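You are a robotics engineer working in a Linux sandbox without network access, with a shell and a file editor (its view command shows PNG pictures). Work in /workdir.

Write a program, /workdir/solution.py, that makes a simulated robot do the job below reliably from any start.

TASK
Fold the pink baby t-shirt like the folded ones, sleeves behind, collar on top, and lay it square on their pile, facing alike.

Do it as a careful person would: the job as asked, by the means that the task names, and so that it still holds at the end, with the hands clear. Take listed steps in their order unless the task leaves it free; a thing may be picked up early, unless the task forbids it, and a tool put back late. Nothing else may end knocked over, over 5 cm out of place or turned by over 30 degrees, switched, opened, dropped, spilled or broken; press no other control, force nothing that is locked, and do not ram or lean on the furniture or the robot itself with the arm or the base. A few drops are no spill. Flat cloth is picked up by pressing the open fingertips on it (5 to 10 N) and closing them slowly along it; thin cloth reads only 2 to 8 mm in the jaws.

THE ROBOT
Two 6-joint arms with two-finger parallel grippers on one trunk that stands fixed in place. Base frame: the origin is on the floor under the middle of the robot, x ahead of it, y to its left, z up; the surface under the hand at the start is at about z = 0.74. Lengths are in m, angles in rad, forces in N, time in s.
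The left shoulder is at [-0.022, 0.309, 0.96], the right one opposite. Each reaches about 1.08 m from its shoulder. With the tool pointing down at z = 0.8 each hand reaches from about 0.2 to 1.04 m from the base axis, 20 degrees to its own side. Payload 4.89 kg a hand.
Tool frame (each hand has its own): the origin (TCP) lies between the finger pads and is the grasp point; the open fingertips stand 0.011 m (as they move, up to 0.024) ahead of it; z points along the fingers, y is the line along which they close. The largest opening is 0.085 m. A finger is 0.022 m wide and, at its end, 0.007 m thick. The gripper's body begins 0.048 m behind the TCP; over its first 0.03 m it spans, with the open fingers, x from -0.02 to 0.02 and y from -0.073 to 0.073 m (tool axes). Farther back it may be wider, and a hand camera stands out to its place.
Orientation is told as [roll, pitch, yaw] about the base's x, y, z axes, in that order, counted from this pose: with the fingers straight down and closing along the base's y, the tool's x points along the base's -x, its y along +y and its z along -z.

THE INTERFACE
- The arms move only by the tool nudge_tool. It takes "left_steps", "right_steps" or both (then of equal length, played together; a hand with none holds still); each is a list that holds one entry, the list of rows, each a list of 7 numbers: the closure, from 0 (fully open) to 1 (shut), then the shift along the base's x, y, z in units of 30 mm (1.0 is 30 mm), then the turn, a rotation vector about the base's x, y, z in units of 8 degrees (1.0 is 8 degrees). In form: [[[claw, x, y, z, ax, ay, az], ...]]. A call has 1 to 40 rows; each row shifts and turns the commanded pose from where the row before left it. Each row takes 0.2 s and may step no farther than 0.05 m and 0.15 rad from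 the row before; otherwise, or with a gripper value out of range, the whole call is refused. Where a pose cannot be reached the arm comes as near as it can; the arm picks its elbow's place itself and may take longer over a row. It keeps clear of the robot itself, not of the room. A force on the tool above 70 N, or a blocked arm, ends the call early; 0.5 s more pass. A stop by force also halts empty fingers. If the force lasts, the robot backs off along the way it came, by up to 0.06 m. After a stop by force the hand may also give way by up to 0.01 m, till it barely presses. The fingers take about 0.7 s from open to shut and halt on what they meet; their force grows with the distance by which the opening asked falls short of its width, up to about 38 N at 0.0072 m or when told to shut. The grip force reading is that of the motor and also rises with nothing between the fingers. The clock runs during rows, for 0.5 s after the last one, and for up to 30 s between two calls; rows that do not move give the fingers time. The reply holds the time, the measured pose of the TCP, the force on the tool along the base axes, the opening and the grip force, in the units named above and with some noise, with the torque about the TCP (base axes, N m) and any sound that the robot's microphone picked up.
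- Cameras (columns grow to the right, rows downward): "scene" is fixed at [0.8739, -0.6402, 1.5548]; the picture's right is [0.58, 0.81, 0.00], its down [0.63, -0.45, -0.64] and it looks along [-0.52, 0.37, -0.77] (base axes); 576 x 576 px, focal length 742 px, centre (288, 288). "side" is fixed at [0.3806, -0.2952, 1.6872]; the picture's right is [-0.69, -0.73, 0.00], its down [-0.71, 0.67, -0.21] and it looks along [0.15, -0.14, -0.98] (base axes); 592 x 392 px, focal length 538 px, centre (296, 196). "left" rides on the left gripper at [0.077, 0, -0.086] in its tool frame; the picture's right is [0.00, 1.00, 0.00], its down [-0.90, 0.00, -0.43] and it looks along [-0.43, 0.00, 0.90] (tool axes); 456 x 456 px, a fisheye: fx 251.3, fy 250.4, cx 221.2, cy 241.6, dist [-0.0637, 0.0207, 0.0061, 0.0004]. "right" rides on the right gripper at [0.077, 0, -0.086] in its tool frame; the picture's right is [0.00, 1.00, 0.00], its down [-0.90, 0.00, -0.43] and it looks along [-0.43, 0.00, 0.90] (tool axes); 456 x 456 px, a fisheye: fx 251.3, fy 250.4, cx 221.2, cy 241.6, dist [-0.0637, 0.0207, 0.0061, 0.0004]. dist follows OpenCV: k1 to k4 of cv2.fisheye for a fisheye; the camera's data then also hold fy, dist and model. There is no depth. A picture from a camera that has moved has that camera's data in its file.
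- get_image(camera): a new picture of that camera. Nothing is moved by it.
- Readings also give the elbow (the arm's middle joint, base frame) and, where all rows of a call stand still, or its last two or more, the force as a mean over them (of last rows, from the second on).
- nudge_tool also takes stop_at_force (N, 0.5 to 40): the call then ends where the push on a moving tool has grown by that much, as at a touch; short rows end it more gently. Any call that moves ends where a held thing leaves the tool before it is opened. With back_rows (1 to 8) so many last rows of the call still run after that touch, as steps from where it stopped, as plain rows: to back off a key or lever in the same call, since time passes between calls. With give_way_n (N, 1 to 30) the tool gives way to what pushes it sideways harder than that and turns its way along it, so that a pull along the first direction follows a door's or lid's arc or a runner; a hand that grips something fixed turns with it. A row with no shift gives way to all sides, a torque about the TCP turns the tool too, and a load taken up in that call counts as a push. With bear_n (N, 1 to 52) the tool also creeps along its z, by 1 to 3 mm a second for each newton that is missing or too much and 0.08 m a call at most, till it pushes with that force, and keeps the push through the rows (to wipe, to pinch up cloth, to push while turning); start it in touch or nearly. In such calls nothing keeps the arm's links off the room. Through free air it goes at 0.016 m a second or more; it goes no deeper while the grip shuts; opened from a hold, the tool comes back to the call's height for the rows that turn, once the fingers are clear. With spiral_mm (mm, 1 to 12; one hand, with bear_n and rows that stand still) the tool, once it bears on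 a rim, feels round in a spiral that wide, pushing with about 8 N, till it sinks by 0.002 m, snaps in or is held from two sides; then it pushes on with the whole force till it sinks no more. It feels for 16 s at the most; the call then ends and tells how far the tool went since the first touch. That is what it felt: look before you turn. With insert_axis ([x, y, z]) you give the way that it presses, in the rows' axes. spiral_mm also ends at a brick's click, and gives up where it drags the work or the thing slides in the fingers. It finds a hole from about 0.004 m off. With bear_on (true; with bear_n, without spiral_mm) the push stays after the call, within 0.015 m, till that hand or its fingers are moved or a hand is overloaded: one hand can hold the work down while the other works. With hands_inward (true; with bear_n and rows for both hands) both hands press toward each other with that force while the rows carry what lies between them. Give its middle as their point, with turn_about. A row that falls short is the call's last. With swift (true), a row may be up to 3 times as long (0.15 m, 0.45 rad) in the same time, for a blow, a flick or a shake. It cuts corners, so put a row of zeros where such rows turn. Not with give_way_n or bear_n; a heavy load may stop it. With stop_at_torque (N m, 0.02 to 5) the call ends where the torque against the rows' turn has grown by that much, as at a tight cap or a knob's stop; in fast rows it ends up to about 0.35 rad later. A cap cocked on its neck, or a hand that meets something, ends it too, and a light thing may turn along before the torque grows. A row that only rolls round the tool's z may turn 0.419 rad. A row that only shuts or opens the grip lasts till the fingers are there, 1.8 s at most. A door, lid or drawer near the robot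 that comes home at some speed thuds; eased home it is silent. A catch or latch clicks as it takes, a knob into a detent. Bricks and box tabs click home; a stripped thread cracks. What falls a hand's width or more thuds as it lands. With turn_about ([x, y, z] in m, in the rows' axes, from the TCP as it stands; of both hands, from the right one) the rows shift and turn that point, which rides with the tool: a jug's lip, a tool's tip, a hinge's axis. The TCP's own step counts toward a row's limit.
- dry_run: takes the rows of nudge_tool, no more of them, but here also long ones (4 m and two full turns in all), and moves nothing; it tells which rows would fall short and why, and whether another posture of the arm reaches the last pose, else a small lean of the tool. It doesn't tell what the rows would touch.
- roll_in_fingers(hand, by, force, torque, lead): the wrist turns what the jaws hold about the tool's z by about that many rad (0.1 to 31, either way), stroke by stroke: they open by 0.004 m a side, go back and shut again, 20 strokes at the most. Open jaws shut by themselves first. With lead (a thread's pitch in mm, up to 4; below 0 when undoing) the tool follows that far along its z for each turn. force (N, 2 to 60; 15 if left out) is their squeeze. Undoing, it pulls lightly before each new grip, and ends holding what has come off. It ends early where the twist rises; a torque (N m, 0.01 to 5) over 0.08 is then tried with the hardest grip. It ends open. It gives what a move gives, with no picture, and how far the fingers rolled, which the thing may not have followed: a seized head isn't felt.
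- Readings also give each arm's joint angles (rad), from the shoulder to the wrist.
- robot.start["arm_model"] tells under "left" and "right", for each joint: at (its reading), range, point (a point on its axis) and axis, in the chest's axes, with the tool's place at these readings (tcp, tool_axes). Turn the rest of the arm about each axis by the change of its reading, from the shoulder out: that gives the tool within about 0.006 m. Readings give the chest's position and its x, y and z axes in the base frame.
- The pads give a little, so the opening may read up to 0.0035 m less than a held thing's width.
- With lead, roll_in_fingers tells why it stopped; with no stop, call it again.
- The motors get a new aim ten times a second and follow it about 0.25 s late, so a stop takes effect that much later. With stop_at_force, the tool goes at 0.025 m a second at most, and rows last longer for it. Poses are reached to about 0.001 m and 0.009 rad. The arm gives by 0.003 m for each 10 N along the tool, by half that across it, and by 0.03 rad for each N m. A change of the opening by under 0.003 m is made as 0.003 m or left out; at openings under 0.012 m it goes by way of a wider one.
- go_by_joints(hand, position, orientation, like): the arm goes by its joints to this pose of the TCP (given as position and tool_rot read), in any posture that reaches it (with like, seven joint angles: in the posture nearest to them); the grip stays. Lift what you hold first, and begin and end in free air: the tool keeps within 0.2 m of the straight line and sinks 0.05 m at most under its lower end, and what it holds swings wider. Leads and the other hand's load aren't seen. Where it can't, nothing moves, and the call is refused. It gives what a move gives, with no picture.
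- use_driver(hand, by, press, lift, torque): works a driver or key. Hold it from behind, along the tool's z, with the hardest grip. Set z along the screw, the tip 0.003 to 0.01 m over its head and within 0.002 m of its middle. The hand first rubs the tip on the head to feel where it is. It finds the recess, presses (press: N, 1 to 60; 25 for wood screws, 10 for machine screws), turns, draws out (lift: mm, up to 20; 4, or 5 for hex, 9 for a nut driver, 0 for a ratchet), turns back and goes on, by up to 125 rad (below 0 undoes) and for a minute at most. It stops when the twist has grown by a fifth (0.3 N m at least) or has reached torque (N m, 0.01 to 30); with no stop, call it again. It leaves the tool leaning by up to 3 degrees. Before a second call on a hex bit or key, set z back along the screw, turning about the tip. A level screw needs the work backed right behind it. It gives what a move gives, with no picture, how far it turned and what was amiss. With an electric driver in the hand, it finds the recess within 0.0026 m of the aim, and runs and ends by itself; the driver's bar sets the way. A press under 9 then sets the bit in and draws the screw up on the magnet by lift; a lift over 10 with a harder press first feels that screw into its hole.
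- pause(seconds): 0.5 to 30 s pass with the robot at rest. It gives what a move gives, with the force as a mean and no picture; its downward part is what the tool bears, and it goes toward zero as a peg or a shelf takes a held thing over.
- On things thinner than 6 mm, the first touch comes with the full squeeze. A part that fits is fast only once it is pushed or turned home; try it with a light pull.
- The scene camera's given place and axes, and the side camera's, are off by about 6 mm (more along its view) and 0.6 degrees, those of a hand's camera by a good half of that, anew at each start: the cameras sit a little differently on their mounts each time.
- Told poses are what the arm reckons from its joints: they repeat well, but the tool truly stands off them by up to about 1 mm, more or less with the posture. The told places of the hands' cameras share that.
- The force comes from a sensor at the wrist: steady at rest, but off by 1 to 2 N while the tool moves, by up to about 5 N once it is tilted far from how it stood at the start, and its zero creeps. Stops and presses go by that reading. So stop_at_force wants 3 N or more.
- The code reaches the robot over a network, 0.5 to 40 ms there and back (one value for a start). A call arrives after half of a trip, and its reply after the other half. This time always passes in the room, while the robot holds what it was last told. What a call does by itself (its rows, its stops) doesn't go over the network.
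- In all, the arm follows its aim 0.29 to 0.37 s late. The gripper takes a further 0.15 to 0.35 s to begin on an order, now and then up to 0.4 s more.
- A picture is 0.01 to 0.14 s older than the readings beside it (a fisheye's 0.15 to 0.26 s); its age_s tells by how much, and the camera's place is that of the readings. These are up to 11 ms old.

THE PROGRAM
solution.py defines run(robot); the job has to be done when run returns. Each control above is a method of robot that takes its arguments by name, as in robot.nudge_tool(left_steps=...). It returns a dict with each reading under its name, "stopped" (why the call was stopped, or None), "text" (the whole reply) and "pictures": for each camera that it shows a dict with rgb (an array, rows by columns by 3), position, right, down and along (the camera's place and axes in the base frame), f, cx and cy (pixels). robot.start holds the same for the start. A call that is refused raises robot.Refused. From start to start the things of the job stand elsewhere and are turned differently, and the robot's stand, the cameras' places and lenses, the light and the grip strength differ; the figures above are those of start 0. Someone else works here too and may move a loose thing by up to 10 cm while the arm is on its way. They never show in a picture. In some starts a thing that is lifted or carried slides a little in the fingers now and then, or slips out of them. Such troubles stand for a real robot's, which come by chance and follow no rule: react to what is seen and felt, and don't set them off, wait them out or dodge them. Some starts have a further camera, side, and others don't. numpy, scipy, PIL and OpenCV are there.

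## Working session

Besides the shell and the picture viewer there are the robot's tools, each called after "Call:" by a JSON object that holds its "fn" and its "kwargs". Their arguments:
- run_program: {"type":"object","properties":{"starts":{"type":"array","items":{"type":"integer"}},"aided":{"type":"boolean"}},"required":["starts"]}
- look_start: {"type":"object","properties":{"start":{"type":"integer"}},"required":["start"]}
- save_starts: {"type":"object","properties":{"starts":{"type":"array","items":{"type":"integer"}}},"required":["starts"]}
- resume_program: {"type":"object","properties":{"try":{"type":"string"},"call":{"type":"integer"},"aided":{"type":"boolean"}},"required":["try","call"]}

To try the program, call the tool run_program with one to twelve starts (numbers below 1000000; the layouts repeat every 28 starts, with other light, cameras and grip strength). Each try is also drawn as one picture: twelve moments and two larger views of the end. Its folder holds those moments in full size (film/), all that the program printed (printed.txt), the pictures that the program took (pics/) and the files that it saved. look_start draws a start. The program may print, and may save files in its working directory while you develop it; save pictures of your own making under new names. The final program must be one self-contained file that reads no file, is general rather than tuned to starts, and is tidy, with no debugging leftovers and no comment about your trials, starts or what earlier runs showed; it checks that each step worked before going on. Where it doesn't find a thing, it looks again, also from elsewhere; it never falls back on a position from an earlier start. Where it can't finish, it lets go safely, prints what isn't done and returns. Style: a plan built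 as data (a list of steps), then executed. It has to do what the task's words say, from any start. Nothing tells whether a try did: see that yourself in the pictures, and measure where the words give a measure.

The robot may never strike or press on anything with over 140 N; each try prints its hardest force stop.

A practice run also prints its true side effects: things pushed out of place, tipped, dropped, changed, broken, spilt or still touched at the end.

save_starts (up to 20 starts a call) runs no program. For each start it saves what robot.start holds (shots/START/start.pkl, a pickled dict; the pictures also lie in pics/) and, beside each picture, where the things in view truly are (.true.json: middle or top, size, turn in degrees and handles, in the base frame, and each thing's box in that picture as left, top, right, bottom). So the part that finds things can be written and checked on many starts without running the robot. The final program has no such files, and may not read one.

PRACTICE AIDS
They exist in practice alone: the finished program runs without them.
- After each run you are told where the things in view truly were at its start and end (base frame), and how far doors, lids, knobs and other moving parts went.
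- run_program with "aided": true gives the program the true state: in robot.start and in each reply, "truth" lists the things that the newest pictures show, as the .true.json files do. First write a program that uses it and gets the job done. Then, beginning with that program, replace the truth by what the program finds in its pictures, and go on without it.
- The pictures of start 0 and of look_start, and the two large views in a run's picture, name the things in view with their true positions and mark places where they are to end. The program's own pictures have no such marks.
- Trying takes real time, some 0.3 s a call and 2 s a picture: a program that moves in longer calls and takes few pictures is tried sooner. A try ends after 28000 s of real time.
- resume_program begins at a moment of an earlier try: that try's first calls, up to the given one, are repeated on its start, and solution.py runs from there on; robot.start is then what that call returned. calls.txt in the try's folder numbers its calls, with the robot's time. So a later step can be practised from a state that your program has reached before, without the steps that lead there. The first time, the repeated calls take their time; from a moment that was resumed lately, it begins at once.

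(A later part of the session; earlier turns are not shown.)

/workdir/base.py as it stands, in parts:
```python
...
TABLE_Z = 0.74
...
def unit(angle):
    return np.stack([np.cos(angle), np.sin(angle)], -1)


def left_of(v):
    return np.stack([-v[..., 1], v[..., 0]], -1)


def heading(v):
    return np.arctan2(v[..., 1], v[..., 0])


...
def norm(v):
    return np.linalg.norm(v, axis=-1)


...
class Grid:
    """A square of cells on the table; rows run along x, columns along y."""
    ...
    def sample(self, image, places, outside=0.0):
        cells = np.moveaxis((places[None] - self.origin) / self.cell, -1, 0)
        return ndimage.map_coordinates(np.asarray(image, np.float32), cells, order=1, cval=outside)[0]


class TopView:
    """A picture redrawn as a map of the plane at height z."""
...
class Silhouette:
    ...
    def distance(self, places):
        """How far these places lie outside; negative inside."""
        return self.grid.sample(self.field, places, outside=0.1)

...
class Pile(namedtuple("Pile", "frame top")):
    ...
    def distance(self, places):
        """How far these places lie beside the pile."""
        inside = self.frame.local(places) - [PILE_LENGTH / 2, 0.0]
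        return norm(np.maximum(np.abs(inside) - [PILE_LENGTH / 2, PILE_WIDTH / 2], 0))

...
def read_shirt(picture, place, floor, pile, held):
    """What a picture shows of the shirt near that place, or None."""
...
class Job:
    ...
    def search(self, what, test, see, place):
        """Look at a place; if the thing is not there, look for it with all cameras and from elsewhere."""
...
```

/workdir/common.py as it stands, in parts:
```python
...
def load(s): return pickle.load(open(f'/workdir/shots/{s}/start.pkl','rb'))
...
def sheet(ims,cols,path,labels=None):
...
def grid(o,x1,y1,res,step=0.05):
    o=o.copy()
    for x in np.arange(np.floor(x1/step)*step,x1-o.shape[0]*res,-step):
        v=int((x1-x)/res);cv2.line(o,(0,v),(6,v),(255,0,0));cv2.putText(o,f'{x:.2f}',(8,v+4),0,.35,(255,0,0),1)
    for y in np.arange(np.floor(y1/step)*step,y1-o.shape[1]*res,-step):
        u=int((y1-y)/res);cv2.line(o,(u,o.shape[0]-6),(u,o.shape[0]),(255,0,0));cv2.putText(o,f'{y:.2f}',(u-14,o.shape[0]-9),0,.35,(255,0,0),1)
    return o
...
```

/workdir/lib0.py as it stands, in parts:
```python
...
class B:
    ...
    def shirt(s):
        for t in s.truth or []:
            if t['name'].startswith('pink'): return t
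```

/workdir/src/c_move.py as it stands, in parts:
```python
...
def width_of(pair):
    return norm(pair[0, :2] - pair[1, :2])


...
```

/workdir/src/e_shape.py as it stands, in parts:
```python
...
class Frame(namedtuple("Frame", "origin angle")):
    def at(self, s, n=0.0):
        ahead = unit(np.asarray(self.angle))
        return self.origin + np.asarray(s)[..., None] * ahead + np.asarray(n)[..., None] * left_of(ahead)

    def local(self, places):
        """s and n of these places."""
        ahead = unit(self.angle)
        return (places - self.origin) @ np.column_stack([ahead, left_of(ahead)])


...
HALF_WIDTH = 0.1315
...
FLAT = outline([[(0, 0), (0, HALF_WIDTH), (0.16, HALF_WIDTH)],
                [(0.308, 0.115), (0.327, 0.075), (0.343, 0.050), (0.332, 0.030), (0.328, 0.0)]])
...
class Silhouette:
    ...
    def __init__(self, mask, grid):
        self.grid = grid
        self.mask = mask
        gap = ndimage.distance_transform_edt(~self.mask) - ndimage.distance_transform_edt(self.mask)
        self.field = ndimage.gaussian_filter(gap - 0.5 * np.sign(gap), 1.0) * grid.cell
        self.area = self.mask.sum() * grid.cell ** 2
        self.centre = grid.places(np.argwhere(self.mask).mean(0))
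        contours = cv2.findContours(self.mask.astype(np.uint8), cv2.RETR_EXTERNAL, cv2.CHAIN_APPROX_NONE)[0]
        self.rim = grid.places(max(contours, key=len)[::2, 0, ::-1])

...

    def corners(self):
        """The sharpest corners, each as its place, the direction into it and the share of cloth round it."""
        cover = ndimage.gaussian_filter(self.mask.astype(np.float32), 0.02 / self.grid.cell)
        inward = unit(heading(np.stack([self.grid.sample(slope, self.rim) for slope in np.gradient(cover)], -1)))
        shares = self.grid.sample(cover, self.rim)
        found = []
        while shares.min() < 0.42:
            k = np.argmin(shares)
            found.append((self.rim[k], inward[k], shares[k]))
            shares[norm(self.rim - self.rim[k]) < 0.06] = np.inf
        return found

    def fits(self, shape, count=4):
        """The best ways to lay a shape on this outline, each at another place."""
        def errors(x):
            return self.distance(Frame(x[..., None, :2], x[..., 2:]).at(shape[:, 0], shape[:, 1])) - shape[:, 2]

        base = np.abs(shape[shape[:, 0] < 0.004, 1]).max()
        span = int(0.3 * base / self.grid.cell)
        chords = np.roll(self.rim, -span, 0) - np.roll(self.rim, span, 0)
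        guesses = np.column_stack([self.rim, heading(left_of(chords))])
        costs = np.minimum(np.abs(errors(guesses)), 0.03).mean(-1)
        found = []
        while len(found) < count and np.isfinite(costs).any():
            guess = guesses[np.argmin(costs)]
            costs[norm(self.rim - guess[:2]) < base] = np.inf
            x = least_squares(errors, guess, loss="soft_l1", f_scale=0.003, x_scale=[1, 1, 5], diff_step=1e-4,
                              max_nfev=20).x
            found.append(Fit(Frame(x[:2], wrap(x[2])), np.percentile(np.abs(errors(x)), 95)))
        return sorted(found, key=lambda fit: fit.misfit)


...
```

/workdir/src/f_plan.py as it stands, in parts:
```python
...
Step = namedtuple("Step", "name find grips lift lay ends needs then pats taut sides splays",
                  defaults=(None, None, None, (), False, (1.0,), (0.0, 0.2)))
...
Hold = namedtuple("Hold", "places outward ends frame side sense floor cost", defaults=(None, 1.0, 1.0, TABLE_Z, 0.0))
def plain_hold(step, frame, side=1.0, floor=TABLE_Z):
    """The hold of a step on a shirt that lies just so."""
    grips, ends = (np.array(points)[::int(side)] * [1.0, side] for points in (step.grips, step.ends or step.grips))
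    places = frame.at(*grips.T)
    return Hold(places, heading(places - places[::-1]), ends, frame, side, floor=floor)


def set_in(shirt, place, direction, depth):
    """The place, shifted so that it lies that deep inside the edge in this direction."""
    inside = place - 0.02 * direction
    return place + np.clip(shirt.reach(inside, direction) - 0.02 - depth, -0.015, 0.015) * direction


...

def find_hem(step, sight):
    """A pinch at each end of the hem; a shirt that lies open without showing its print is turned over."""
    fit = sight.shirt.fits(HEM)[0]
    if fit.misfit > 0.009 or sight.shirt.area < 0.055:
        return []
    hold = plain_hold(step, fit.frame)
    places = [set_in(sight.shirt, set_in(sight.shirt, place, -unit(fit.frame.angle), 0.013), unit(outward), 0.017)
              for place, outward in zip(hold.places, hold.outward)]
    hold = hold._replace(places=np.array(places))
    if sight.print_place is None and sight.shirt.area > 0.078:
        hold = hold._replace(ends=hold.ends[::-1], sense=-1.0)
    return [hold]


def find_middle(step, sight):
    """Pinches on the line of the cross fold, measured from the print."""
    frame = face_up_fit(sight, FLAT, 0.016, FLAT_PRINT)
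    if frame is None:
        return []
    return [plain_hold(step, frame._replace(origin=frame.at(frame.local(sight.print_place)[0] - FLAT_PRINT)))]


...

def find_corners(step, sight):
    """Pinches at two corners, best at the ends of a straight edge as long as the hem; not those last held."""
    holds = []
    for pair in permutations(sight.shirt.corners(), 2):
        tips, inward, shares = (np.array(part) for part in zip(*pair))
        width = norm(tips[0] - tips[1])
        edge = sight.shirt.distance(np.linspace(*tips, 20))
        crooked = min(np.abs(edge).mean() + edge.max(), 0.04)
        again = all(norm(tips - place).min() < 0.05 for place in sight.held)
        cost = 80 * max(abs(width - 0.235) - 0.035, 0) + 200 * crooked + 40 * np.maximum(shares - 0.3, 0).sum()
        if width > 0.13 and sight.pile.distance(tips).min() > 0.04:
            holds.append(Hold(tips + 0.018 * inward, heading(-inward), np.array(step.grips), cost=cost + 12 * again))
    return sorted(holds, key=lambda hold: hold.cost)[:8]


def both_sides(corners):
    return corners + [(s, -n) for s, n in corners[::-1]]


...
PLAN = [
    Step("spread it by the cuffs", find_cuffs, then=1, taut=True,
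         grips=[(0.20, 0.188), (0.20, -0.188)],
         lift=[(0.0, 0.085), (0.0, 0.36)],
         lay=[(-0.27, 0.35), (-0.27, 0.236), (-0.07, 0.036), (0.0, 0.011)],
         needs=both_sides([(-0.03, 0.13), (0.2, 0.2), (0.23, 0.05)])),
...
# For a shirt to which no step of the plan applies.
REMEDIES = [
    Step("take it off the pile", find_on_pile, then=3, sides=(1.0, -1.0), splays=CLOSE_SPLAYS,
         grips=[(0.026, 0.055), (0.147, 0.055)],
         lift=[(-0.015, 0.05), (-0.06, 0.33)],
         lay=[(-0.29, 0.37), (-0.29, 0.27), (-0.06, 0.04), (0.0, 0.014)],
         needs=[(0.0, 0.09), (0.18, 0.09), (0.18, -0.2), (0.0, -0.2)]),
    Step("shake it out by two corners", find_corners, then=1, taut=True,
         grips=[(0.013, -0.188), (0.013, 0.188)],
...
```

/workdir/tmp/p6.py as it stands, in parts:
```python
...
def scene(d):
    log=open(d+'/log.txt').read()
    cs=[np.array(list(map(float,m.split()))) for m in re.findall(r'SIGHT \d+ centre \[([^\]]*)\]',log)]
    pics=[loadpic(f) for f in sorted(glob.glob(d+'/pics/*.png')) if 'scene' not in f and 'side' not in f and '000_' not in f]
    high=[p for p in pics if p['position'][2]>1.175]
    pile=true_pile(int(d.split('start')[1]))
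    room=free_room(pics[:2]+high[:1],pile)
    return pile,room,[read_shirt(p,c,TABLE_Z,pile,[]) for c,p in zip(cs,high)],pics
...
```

Call:
{"fn": "run_program", "kwargs": {"starts": [57,61,78,65,80,97], "aided": true}}

```text
start 57: the program ran to its end; ended at 500 s after 175 calls; force stops 0; side effects: none; picture: runs/042_start57/film.png
truly, at the start (base frame, m): pink baby t-shirt middle [0.79, -0.241, 0.76], its own corners (two of the hem, then the upper outer ends) [[0.745, -0.302, 0.741], [0.807, -0.317, 0.744], [0.871, -0.318, 0.741], [0.697, -0.194, 0.743]], the middle of its top edge [0.822, -0.241, 0.741], 28% lying open; folded baby t-shirt middle [0.751, 0.026, 0.79], turned -123.0 degrees; folded baby t-shirt middle [0.747, 0.017, 0.77], turned -122.0 degrees; folded baby t-shirt middle [0.755, 0.021, 0.75], turned -124.0 degrees
truly, at the end (base frame, m): pink baby t-shirt middle [0.719, -0.203, 0.751], its own corners (two of the hem, then the upper outer ends) [[0.616, -0.306, 0.742], [0.54, -0.117, 0.749], [0.767, -0.092, 0.741], [0.833, -0.3, 0.741]], the middle of its top edge [0.861, -0.226, 0.742], 61% lying open; white shipping carton right bottom flap middle [0.638, 0.52, 0.744], turned to -0.0 degrees (shut 90.0, open 0.0); white shipping carton back bottom flap middle [0.634, 0.55, 0.75], turned to 0.0 degrees (shut 90.0, open 0.0)
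truly, parts that move: white shipping carton right bottom flap turns from 90 (shut) to 0 (open) degrees: -0 at the start, -0 to -0 on the way, -0 at the end; white shipping carton back bottom flap turns from 90 (shut) to 0 (open) degrees: 0 at the start, 0 to 0 on the way, 0 at the end
Not done: the shirt does not lie on the pile.

start 61: the program ran to its end; ended at 448 s after 152 calls; force stops 0; side effects: none; picture: runs/042_start61/film.png
truly, at the start (base frame, m): pink baby t-shirt middle [0.616, -0.253, 0.76], its own corners (two of the hem, then the upper outer ends) [[0.573, -0.314, 0.741], [0.635, -0.328, 0.744], [0.699, -0.328, 0.741], [0.522, -0.208, 0.743]], the middle of its top edge [0.648, -0.252, 0.741], 28% lying open; folded baby t-shirt middle [0.655, -0.021, 0.79], turned -87.0 degrees; folded baby t-shirt middle [0.659, -0.026, 0.77], turned -86.0 degrees; folded baby t-shirt middle [0.664, -0.021, 0.75], turned -89.0 degrees
truly, at the end (base frame, m): pink baby t-shirt middle [0.642, -0.021, 0.812], its own corners (two of the hem, then the upper outer ends) [[0.697, -0.006, 0.803], [0.691, -0.071, 0.808], [0.659, -0.009, 0.814], [0.664, -0.056, 0.802]], the middle of its top edge [0.732, -0.013, 0.802], 29% lying open; white shipping carton back bottom flap middle [0.485, 0.5, 0.75], turned to 0.0 degrees (shut 90.0, open 0.0); white shipping carton right bottom flap middle [0.488, 0.47, 0.744], turned to -0.0 degrees (shut 90.0, open 0.0); white shipping carton right wall middle [0.57, 0.47, 0.744], turned to 2.0 degrees (shut 90.0, open 0.0); white shipping carton back wall middle [0.57, 0.5, 0.75], turned to 178.0 degrees (shut 90.0, open 0.0); red tape gun middle [0.589, 0.264, 0.769], turned 10.0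 degrees; white shipping carton back top flap middle [0.655, 0.5, 0.75], turned to 0.0 degrees (shut 90.0, open 0.0); white shipping carton left wall middle [0.57, 0.67, 0.747], turned to 2.0 degrees (shut 90.0, open 0.0)
truly, parts that move: white shipping carton back bottom flap turns from 90 (shut) to 0 (open) degrees: 0 at the start, 0 to 0 on the way, 0 at the end; white shipping carton right bottom flap turns from 90 (shut) to 0 (open) degrees: -0 at the start, -0 to -0 on the way, -0 at the end; white shipping carton right wall turns from 90 (shut) to 0 (open) degrees: 2 at the start, 2 to 2 on the way, 2 at the end; white shipping carton back wall turns from 90 (shut) to 0 (open) degrees: 178 at the start, 178 to 178 on the way, 178 at the end; white shipping carton front bottom flap turns from 90 (shut) to 0 (open) degrees: 0 at the start, 0 to 0 on the way, 0 at the end; white shipping carton back top flap turns from 90 (shut) to 0 (open) degrees: 0 at the start, 0 to 0 on the way, 0 at the end; white shipping carton left bottom flap turns from 90 (shut) to 0 (open) degrees: 0 at the start, 0 to 0 on the way, 0 at the end; white shipping carton left wall turns from 90 (shut) to 0 (open) degrees: 2 at the start, 2 to 2 on the way, 2 at the end

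start 78: the program ran to its end; ended at 509 s after 175 calls; force stops 0; side effects: none; picture: runs/042_start78/film.png
truly, at the start (base frame, m): pink baby t-shirt middle [0.775, -0.029, 0.76], its own corners (two of the hem, then the upper outer ends) [[0.73, -0.089, 0.741], [0.792, -0.104, 0.744], [0.855, -0.106, 0.741], [0.682, 0.019, 0.743]], the middle of its top edge [0.807, -0.028, 0.741], 28% lying open; folded baby t-shirt middle [0.872, 0.314, 0.79], turned -125.0 degrees; folded baby t-shirt middle [0.868, 0.307, 0.77], turned -124.0 degrees
truly, at the end (base frame, m): pink baby t-shirt middle [0.78, -0.154, 0.76], its own corners (two of the hem, then the upper outer ends) [[0.83, -0.193, 0.752], [0.801, -0.227, 0.742], [0.669, -0.187, 0.741], [0.852, -0.175, 0.741]], the middle of its top edge [0.79, -0.21, 0.753], 30% lying open
Not done: the shirt does not lie on the pile.

start 65: the program ran to its end; ended at 384 s after 145 calls; force stops 0; side effects: none; picture: runs/042_start65/film.png
truly, at the start (base frame, m): pink baby t-shirt middle [0.643, -0.044, 0.76], its own corners (two of the hem, then the upper outer ends) [[0.583, -0.09, 0.741], [0.638, -0.121, 0.744], [0.699, -0.141, 0.741], [0.566, 0.027, 0.743]], the middle of its top edge [0.674, -0.053, 0.741], 28% lying open; folded baby t-shirt middle [0.739, 0.24, 0.79], turned -67.0 degrees; folded baby t-shirt middle [0.743, 0.237, 0.77], turned -66.0 degrees; folded baby t-shirt middle [0.746, 0.246, 0.75], turned -68.0 degrees; red tape gun middle [0.639, 0.514, 0.769], turned 10.0 degrees
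truly, at the end (base frame, m): pink baby t-shirt middle [0.736, 0.233, 0.812], its own corners (two of the hem, then the upper outer ends) [[0.795, 0.272, 0.802], [0.805, 0.236, 0.802], [0.731, 0.261, 0.801], [0.757, 0.227, 0.815]], the middle of its top edge [0.82, 0.267, 0.802], 30% lying open; red tape gun middle [0.639, 0.514, 0.769], turned 10.0 degrees
truly, parts that move: white shipping carton right wall turns from 90 (shut) to 0 (open) degrees: 2 at the start, 2 to 2 on the way, 2 at the end

start 80: the program ran to its end; ended at 505 s after 172 calls; force stops 0; side effects: none; picture: runs/042_start80/film.png
truly, at the start (base frame, m): pink baby t-shirt middle [0.583, -0.098, 0.76], its own corners (two of the hem, then the upper outer ends) [[0.522, -0.141, 0.741], [0.576, -0.175, 0.744], [0.636, -0.196, 0.741], [0.509, -0.024, 0.743]], the middle of its top edge [0.614, -0.107, 0.741], 28% lying open; folded baby t-shirt middle [0.488, 0.168, 0.79], turned -106.0 degrees; folded baby t-shirt middle [0.487, 0.152, 0.77], turned -105.0 degrees; folded baby t-shirt middle [0.494, 0.156, 0.75], turned -107.0 degrees; red tape gun middle [0.539, 0.514, 0.769], turned 10.0 degrees
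truly, at the end (base frame, m): pink baby t-shirt middle [0.484, -0.104, 0.747], its own corners (two of the hem, then the upper outer ends) [[0.646, -0.125, 0.744], [0.631, 0.01, 0.75], [0.382, 0.049, 0.761], [0.513, -0.176, 0.766]], the middle of its top edge [0.351, -0.154, 0.742], 72% lying open; red tape gun middle [0.539, 0.514, 0.769], turned 10.0 degrees; folded baby t-shirt middle [0.487, 0.168, 0.79], turned -106.0 degrees; folded baby t-shirt middle [0.487, 0.152, 0.77], turned -105.0 degrees; folded baby t-shirt middle [0.493, 0.156, 0.75], turned -107.0 degrees
truly, parts that move: white shipping carton right bottom flap turns from 90 (shut) to 0 (open) degrees: -0 at the start, -0 to -0 on the way, -0 at the end
Not done: the shirt does not lie on the pile.

start 97: the program ran to its end; ended at 510 s after 177 calls; force stops 0; side effects: none; picture: runs/042_start97/film.png
truly, at the start (base frame, m): pink baby t-shirt middle [0.726, -0.335, 0.76], its own corners (two of the hem, then the upper outer ends) [[0.7, -0.406, 0.741], [0.764, -0.403, 0.744], [0.825, -0.387, 0.741], [0.624, -0.316, 0.743]], the middle of its top edge [0.757, -0.326, 0.741], 28% lying open; folded baby t-shirt middle [0.628, -0.042, 0.79], turned -87.0 degrees; folded baby t-shirt middle [0.632, -0.047, 0.77], turned -86.0 degrees; folded baby t-shirt middle [0.637, -0.042, 0.75], turned -88.0 degrees; red tape gun middle [0.689, 0.214, 0.769], turned 10.0 degrees
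truly, at the end (base frame, m): pink baby t-shirt middle [0.604, -0.303, 0.747], its own corners (two of the hem, then the upper outer ends) [[0.754, -0.361, 0.765], [0.541, -0.433, 0.752], [0.612, -0.271, 0.748], [0.721, -0.146, 0.741]], the middle of its top edge [0.511, -0.186, 0.742], 65% lying open; white shipping carton back bottom flap middle [0.584, 0.45, 0.75], turned to 0.0 degrees (shut 90.0, open 0.0); white shipping carton right bottom flap middle [0.588, 0.42, 0.744], turned to -0.0 degrees (shut 90.0, open 0.0); white shipping carton front bottom flap middle [0.584, 0.59, 0.741], turned to 0.0 degrees (shut 90.0, open 0.0); white shipping carton back wall middle [0.67, 0.45, 0.75], turned to 178.0 degrees (shut 90.0, open 0.0); white shipping carton right wall middle [0.67, 0.42, 0.744], turned to 2.0 degrees (shut 90.0, open 0.0); white shipping carton left bottom flap middle [0.588, 0.62, 0.747], turned to 0.0 degrees (shut 90.0, open 0.0)
truly, parts that move: white shipping carton back bottom flap turns from 90 (shut) to 0 (open) degrees: 0 at the start, 0 to 0 on the way, 0 at the end; white shipping carton right bottom flap turns from 90 (shut) to 0 (open) degrees: -0 at the start, -0 to -0 on the way, -0 at the end; white shipping carton front bottom flap turns from 90 (shut) to 0 (open) degrees: 0 at the start, 0 to 0 on the way, 0 at the end; white shipping carton back wall turns from 90 (shut) to 0 (open) degrees: 178 at the start, 178 to 178 on the way, 178 at the end; white shipping carton right wall turns from 90 (shut) to 0 (open) degrees: 2 at the start, 2 to 2 on the way, 2 at the end; white shipping carton left bottom flap turns from 90 (shut) to 0 (open) degrees: 0 at the start, 0 to 0 on the way, 0 at the end
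Not done: the shirt does not lie on the pile.
```

```bash
cd /workdir; cat > tmp/mkst.py <<'E'
# states of tries: each sight that led to a route, with the pinch that was made
from p6 import *
def states(d):
    log=open(d+'/log.txt').read().split('\n')
    pile,room,S,pics=scene(d)
    high=[p for p in pics if p['position'][2]>1.175]
    held=[];k=0;last=None;out=[]
    for l in log:
        if l.startswith('   call 1 rows'): held=np.array([eval(x)[:2] for x in re.findall(r'\| [lr] (\[.*?\])',l)])
        if l.startswith('SIGHT'):
            c=np.array(list(map(float,re.search(r'centre \[([^\]]*)\]',l)[1].split())))
            last=None
            if pile.distance(c)>0 and k<len(high):
                s=read_shirt(high[k],c,TABLE_Z,pile,held);last=(s,high[k]);k+=1
        if l.startswith('ROUTE') and last is not None:
            out.append((*last,room,l));last=None
    if last is not None: out.append((*last,room,''))
    return out
if __name__=='__main__':
    ims=[];lab=[];ALL=[]
    for a in sys.argv[1:]:
      for d in sorted(glob.glob('../runs/'+a)):
        for k,(s,p,room,l) in enumerate(states(d)):
            if s is None: continue
            g=Grid(s.shirt.centre,.25,.5/222);im=np.ascontiguousarray(np.clip(TopView(p,g,.746).rgb,0,255).astype('u1'))
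            px=lambda q:tuple(int(v) for v in ((q-g.origin)/g.cell)[::-1])
            for q in s.held: cv2.circle(im,px(q),3,(0,255,255),-1)
            if l:
                pin=np.array(eval(re.search(r'pinch (\[\[.*?\]\])',l)[1]));cv2.line(im,px(pin[0]),px(pin[1]),(0,0,255),1)
            ims.append(im[::-1,::-1]);lab.append(f"{d.split('start')[1]}:{k} {l.split(':')[0][-9:]}");ALL.append((s,p,room,lab[-1]))
    sheet(ims,7,'a.png',lab);pickle.dump(ALL,open('last_states.pkl','wb'))
E
cd tmp; python mkst.py '042_start57' '042_start61' '042_start78'; cp a.png b.png; cp last_states.pkl st42a.pkl; python mkst.py '042_start65' '042_start80' '042_start97'; cp last_states.pkl st42b.pkl; cd ..; for s in 57 61 78 65 80 97; do echo == $s; grep -E "PACKET|TROUBLE|TOPZ" runs/042_start$s/log.txt | cut -c1-150; done
```

```text
== 57
TROUBLE injected ('slip', 0, 'left')
TROUBLE a hand holds no cloth
TROUBLE the cloth slipped out of a hand
== 61
TROUBLE injected ('slip', 1, 'right')
TROUBLE a hand holds no cloth
PACKET [0.183 0.164] [[0.009, 0.001], [-0.001, 0.003]] fill 0.911 green 0.0000 [0.065 0.008]
TOPZ [0.837]
== 78
TROUBLE injected ('slip', 2, 'left')
TROUBLE a hand holds no cloth
== 65
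TROUBLE injected ('slip', 3, 'right')
TROUBLE a hand holds no cloth
PACKET [0.178 0.166] [[0.001, 0.01], [0.002, -0.004]] fill 0.915 green 0.0000 [ 0.076 -0.005]
TOPZ [0.833]
== 80
PACKET [0.182 0.165] [[0.0, -0.004], [0.006, 0.008]] fill 0.931 green 0.0000 [0.074 0.004]
== 97
```

View /workdir/tmp/b.png

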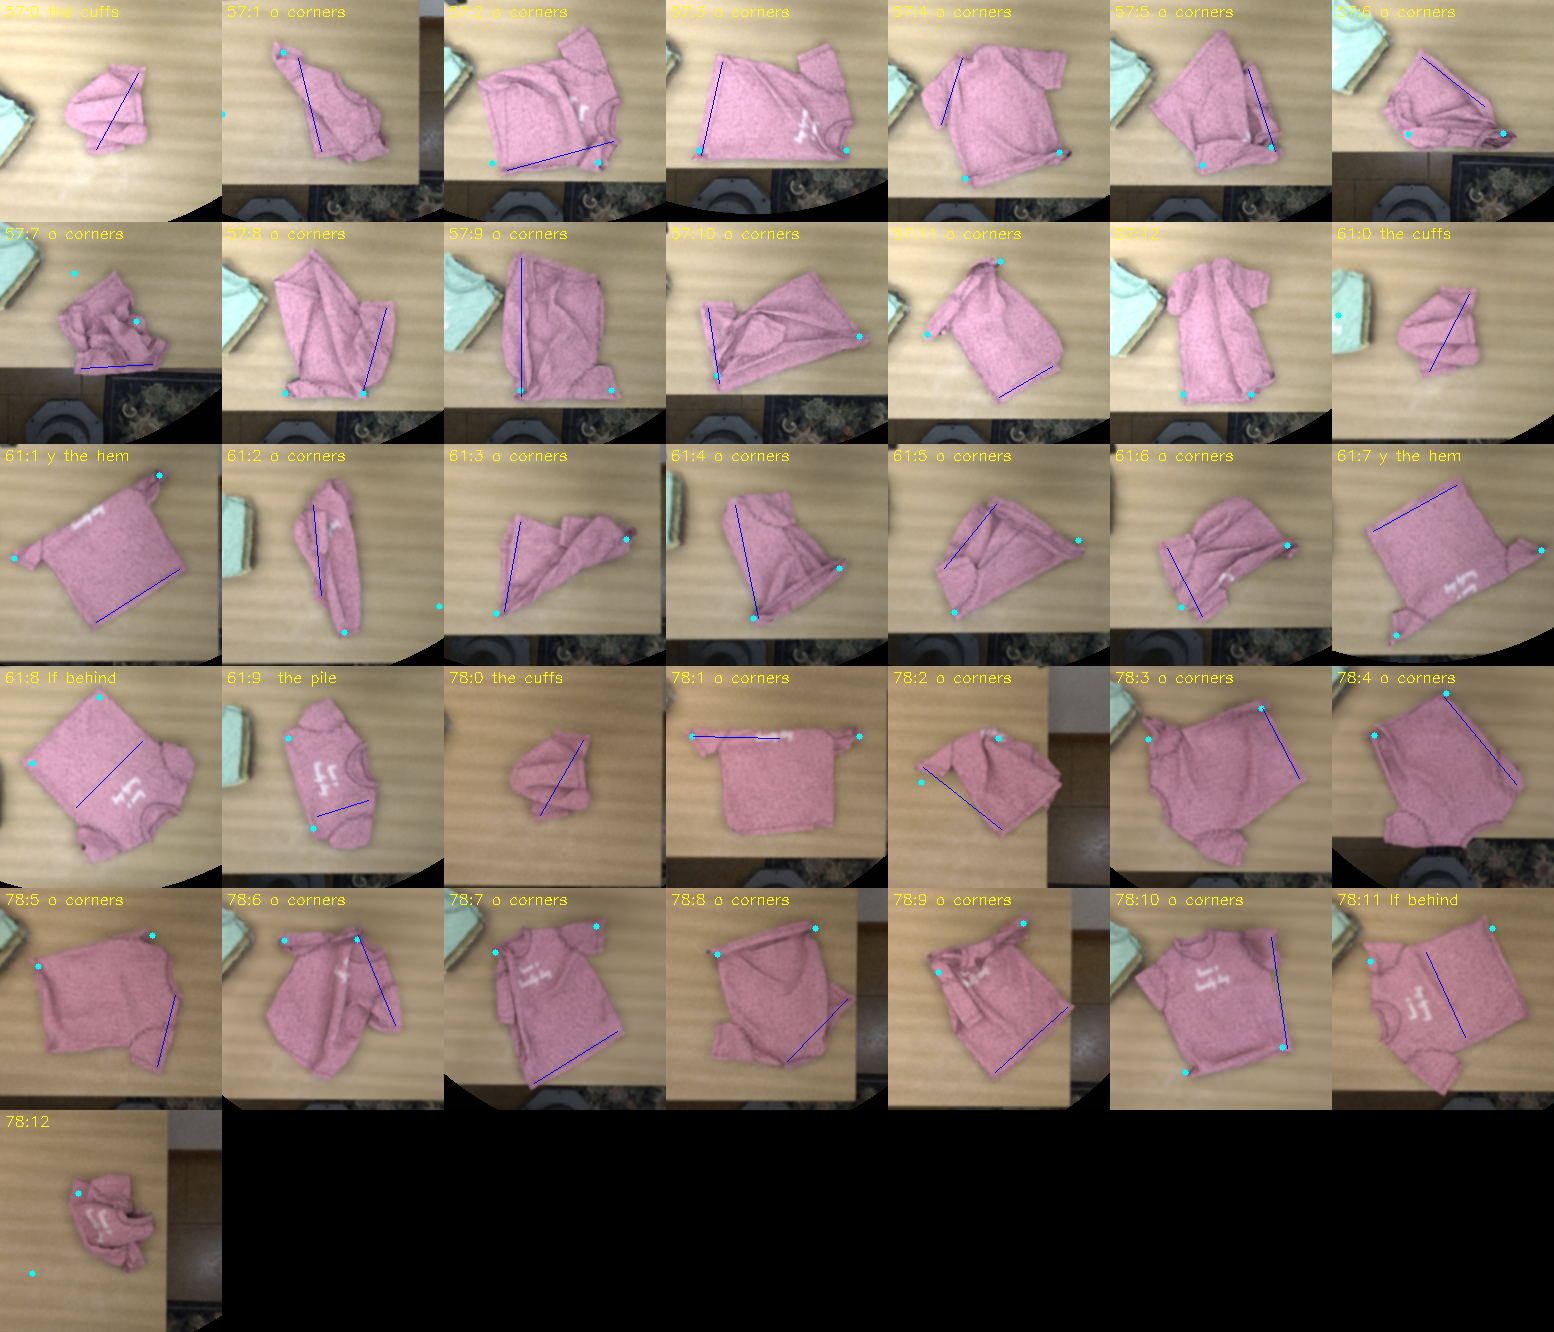

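View /workdir/tmp/a.png

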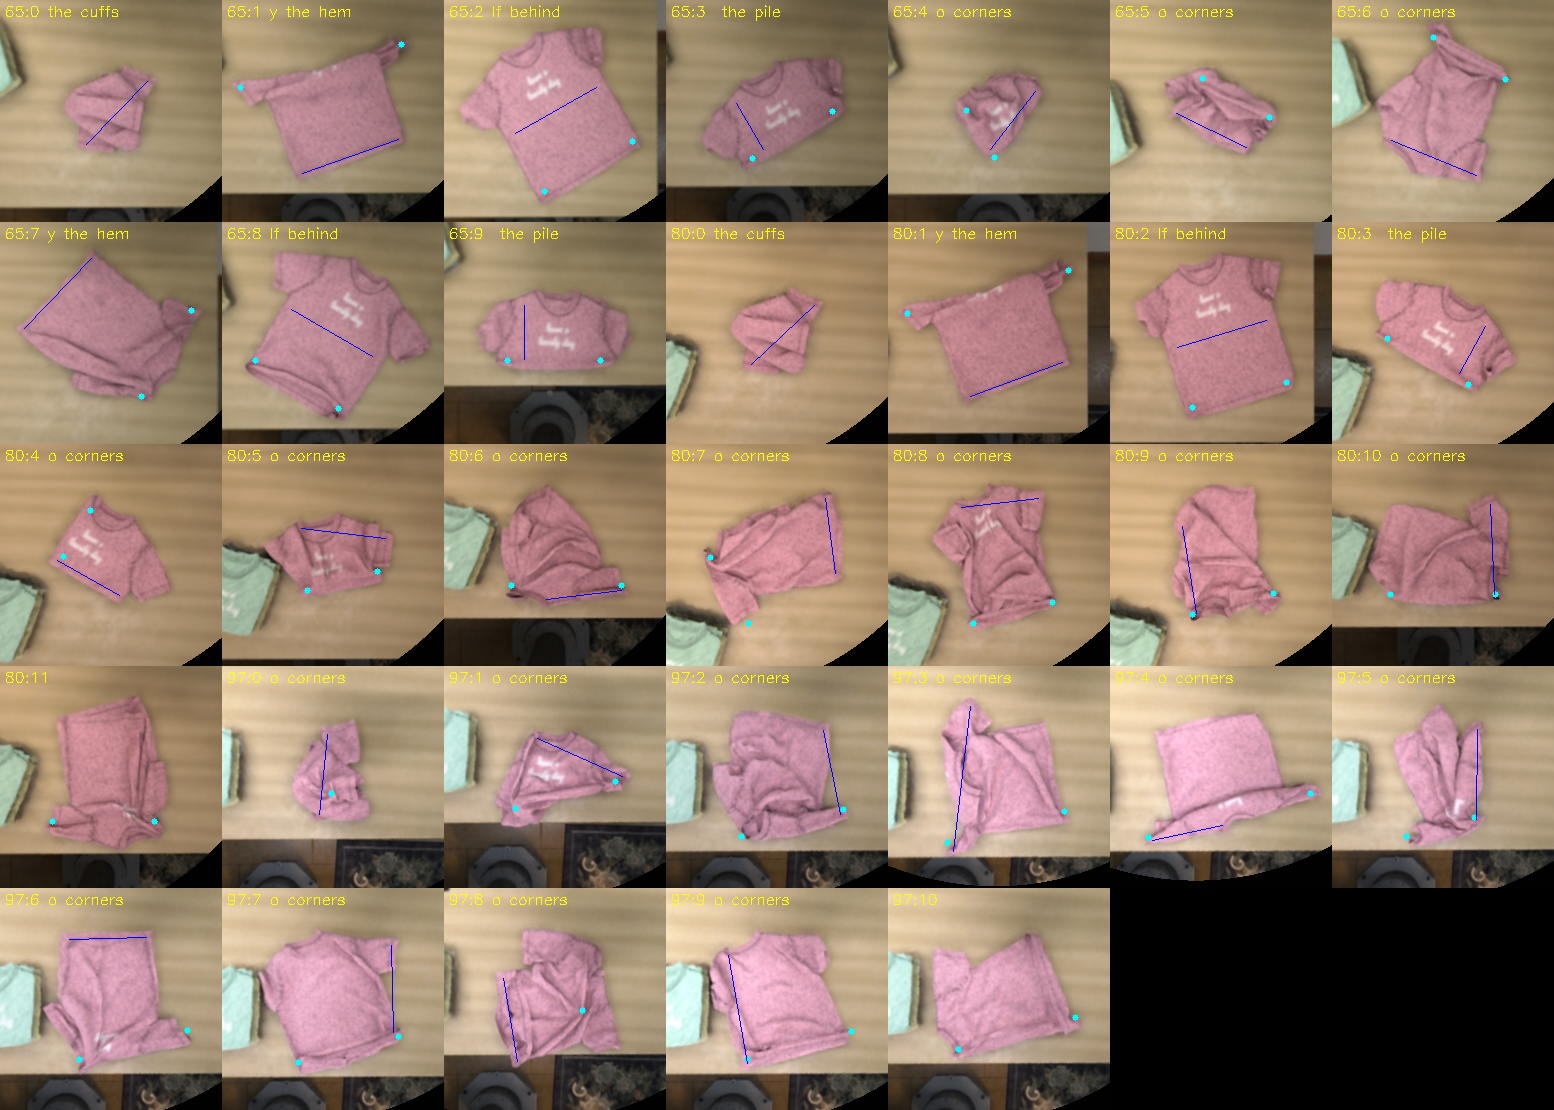

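```bash
cd /workdir; cp -r src src_v5; python - <<'E'
def sub(f,a,b):
    s=open(f).read();assert s.count(a)==1,(f,a,s.count(a));open(f,'w').write(s.replace(a,b))
f='src/f_plan.py';s=open(f).read()
a=s.index('def find_hem');b=s.index('def find_middle')
s=s[:a]+'''def hem_hold(step, shirt, frame, width):
    """Pinches just inside both ends of a hem that lies so."""
    hold = plain_hold(step, frame)
    places = frame.at(hold.ends[:, 0], hold.ends[:, 1] * width / (2 * HALF_WIDTH))
    places = [set_in(shirt, set_in(shirt, place, -unit(frame.angle), 0.013), unit(outward), 0.017)
              for place, outward in zip(places, hold.outward)]
    return hold._replace(places=np.array(places))


def find_hem(step, sight):
    """A free straight edge that is about as long as the hem and has cloth behind it all along."""
    shirt, holds = sight.shirt, []
    for tips in map(np.array, permutations(shirt.corners(), 2)):
        frame, width = Frame(tips.mean(0), heading(left_of(tips[0] - tips[1]))), width_of(tips)
        crooked = np.abs(shirt.distance(np.linspace(*tips, 20))).mean()
        behind = frame.at(*np.meshgrid(np.linspace(0.02, 0.1, 5), np.linspace(-0.45, 0.45, 12) * width))
        bare = (shirt.distance(behind.reshape(-1, 2)) > 0).mean()
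        held = sum(norm(tips - place).min() < 0.05 for place in sight.held)
        doubt = 100 * crooked + 3 * bare + 12 * abs(width - 0.25) + 0.2 * held ** 3
        if doubt < 1.7 and sight.pile.distance(tips).min() > 0.03:
            holds.append(hem_hold(step, shirt, frame, width)._replace(cost=10 * doubt))
    return holds


def find_face_down(step, sight):
    fit = sight.shirt.fits(FLAT)[0]
    if fit.misfit > 0.012 or sight.print_place is not None:
        return []
    hold = hem_hold(step, sight.shirt, fit.frame, 2 * HALF_WIDTH)
    return [hold._replace(ends=hold.ends[::-1], sense=-1.0)]


'''+s[b:]
a=s.index('def find_corners');b=s.index('def both_sides')
s=s[:a]+'''def find_far_corners(step, sight):
    """The two corners that lie farthest out on the side away from where the shirt was last held."""
    shirt, holds = sight.shirt, []
    away = Frame(shirt.centre, heading(shirt.centre - sight.held.mean(0)))
    for tips in map(np.array, permutations(shirt.corners(), 2)):
        s, n = away.local(tips).T
        if width_of(tips) > 0.13 and sight.pile.distance(tips).min() > 0.04:
            holds.append(Hold(tips + 0.018 * shirt.inward(tips), heading(tips - tips[::-1]), np.array(step.grips),
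                              cost=-40 * (s.sum() + 1.3 * np.ptp(n))))
    return sorted(holds, key=lambda hold: hold.cost)[:8]


'''+s[b:]
s=s.replace('''    Step("shake it out by two corners", find_corners,''','''    Step("shake it out by the far corners", find_far_corners,''')
s=s.replace('''REMEDIES = [
''','''REMEDIES = [
    PLAN[1]._replace(name="turn it over by the hem", find=find_face_down),
''')
open(f,'w').write(s)
f='src/e_shape.py';s=open(f).read()
a=s.index('    def corners');b=s.index('    def fits')
s=s[:a]+'''    def inward(self, places):
        """The directions from these places on the edge into the cloth."""
        return unit(heading(np.stack([self.grid.sample(slope, places) for slope in np.gradient(self.cover)], -1)))

    def corners(self):
        """The places on the edge with the least cloth round them."""
        shares = self.grid.sample(self.cover, self.rim)
        found = []
        while shares.min() < 0.41:
            found.append(self.rim[np.argmin(shares)])
            shares[norm(self.rim - found[-1]) < 0.06] = np.inf
        return found

'''+s[b:]
s=s.replace('''        self.area = self''','''        self.cover = ndimage.gaussian_filter(mask.astype(np.float32), 0.02 / grid.cell)
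        self.area = self''')
open(f,'w').write(s)
E
./mk.sh; cd tmp; python mkst.py 042_start57 042_start61 042_start78 042_start65 042_start80 042_start97 039_start69 038_start51 038_start41; cp last_states.pkl stA.pkl; python mkst.py '038_start[23]*' '038_start4[89]' '038_start5[02]' '039_start[57]*' 039_start64; cp last_states.pkl stB.pkl; cat > p9.py <<'E'
from env import *
base.debug_sight=lambda *a:None
out=pickle.load(open(sys.argv[1],'rb'))
out=eval('['+sys.argv[2]+']',{'o':out}) if len(sys.argv)>2 else out
ims=[];lab=[]
for k,(s,p,room,name) in enumerate(out):
    if not len(s.held): s=s._replace(held=np.array([[.4,.4],[.4,-.4]]))
    g=Grid(s.shirt.centre,.24,.48/172);im=np.ascontiguousarray(np.clip(TopView(p,g,.746).rgb,0,255).astype('u1'))
    px=lambda q:tuple(int(v) for v in ((q-g.origin)/g.cell)[::-1])
    for q in s.held: cv2.circle(im,px(q),3,(0,255,255),-1)
    steps=[st for st in PLAN[::-1]+REMEDIES if st.find(st,s)]
    H=sorted(find_hem(PLAN[1],s),key=lambda h:h.cost)
    for h in H[::-1]: cv2.line(im,px(h.places[0]),px(h.places[1]),(255,255,0) if h is H[0] else (255,255,255),2 if h is H[0] else 1)
    H2=find_far_corners(REMEDIES[-1],s)
    if H2: cv2.line(im,px(H2[0].places[0]),px(H2[0].places[1]),(0,0,255),1)
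    ims.append(im[::-1,::-1]);lab.append(f"{name.split()[0]} {''.join(st.name[0] if st.name[0]!='s' else st.name[1] for st in steps)} {H[0].cost if H else 0:.0f}")
sheet(ims,9,'a.png',lab)
E
python p9.py stA.pkl '*[x for x in o if not x[3].endswith(("behind","pile")) and ":0 the" not in x[3]][:63]'; cp a.png b.png;  python p9.py stA.pkl '*[x for x in o if not x[3].endswith(("behind","pile")) and ":0 the" not in x[3]][63:]'
```

```text
(no output)
```

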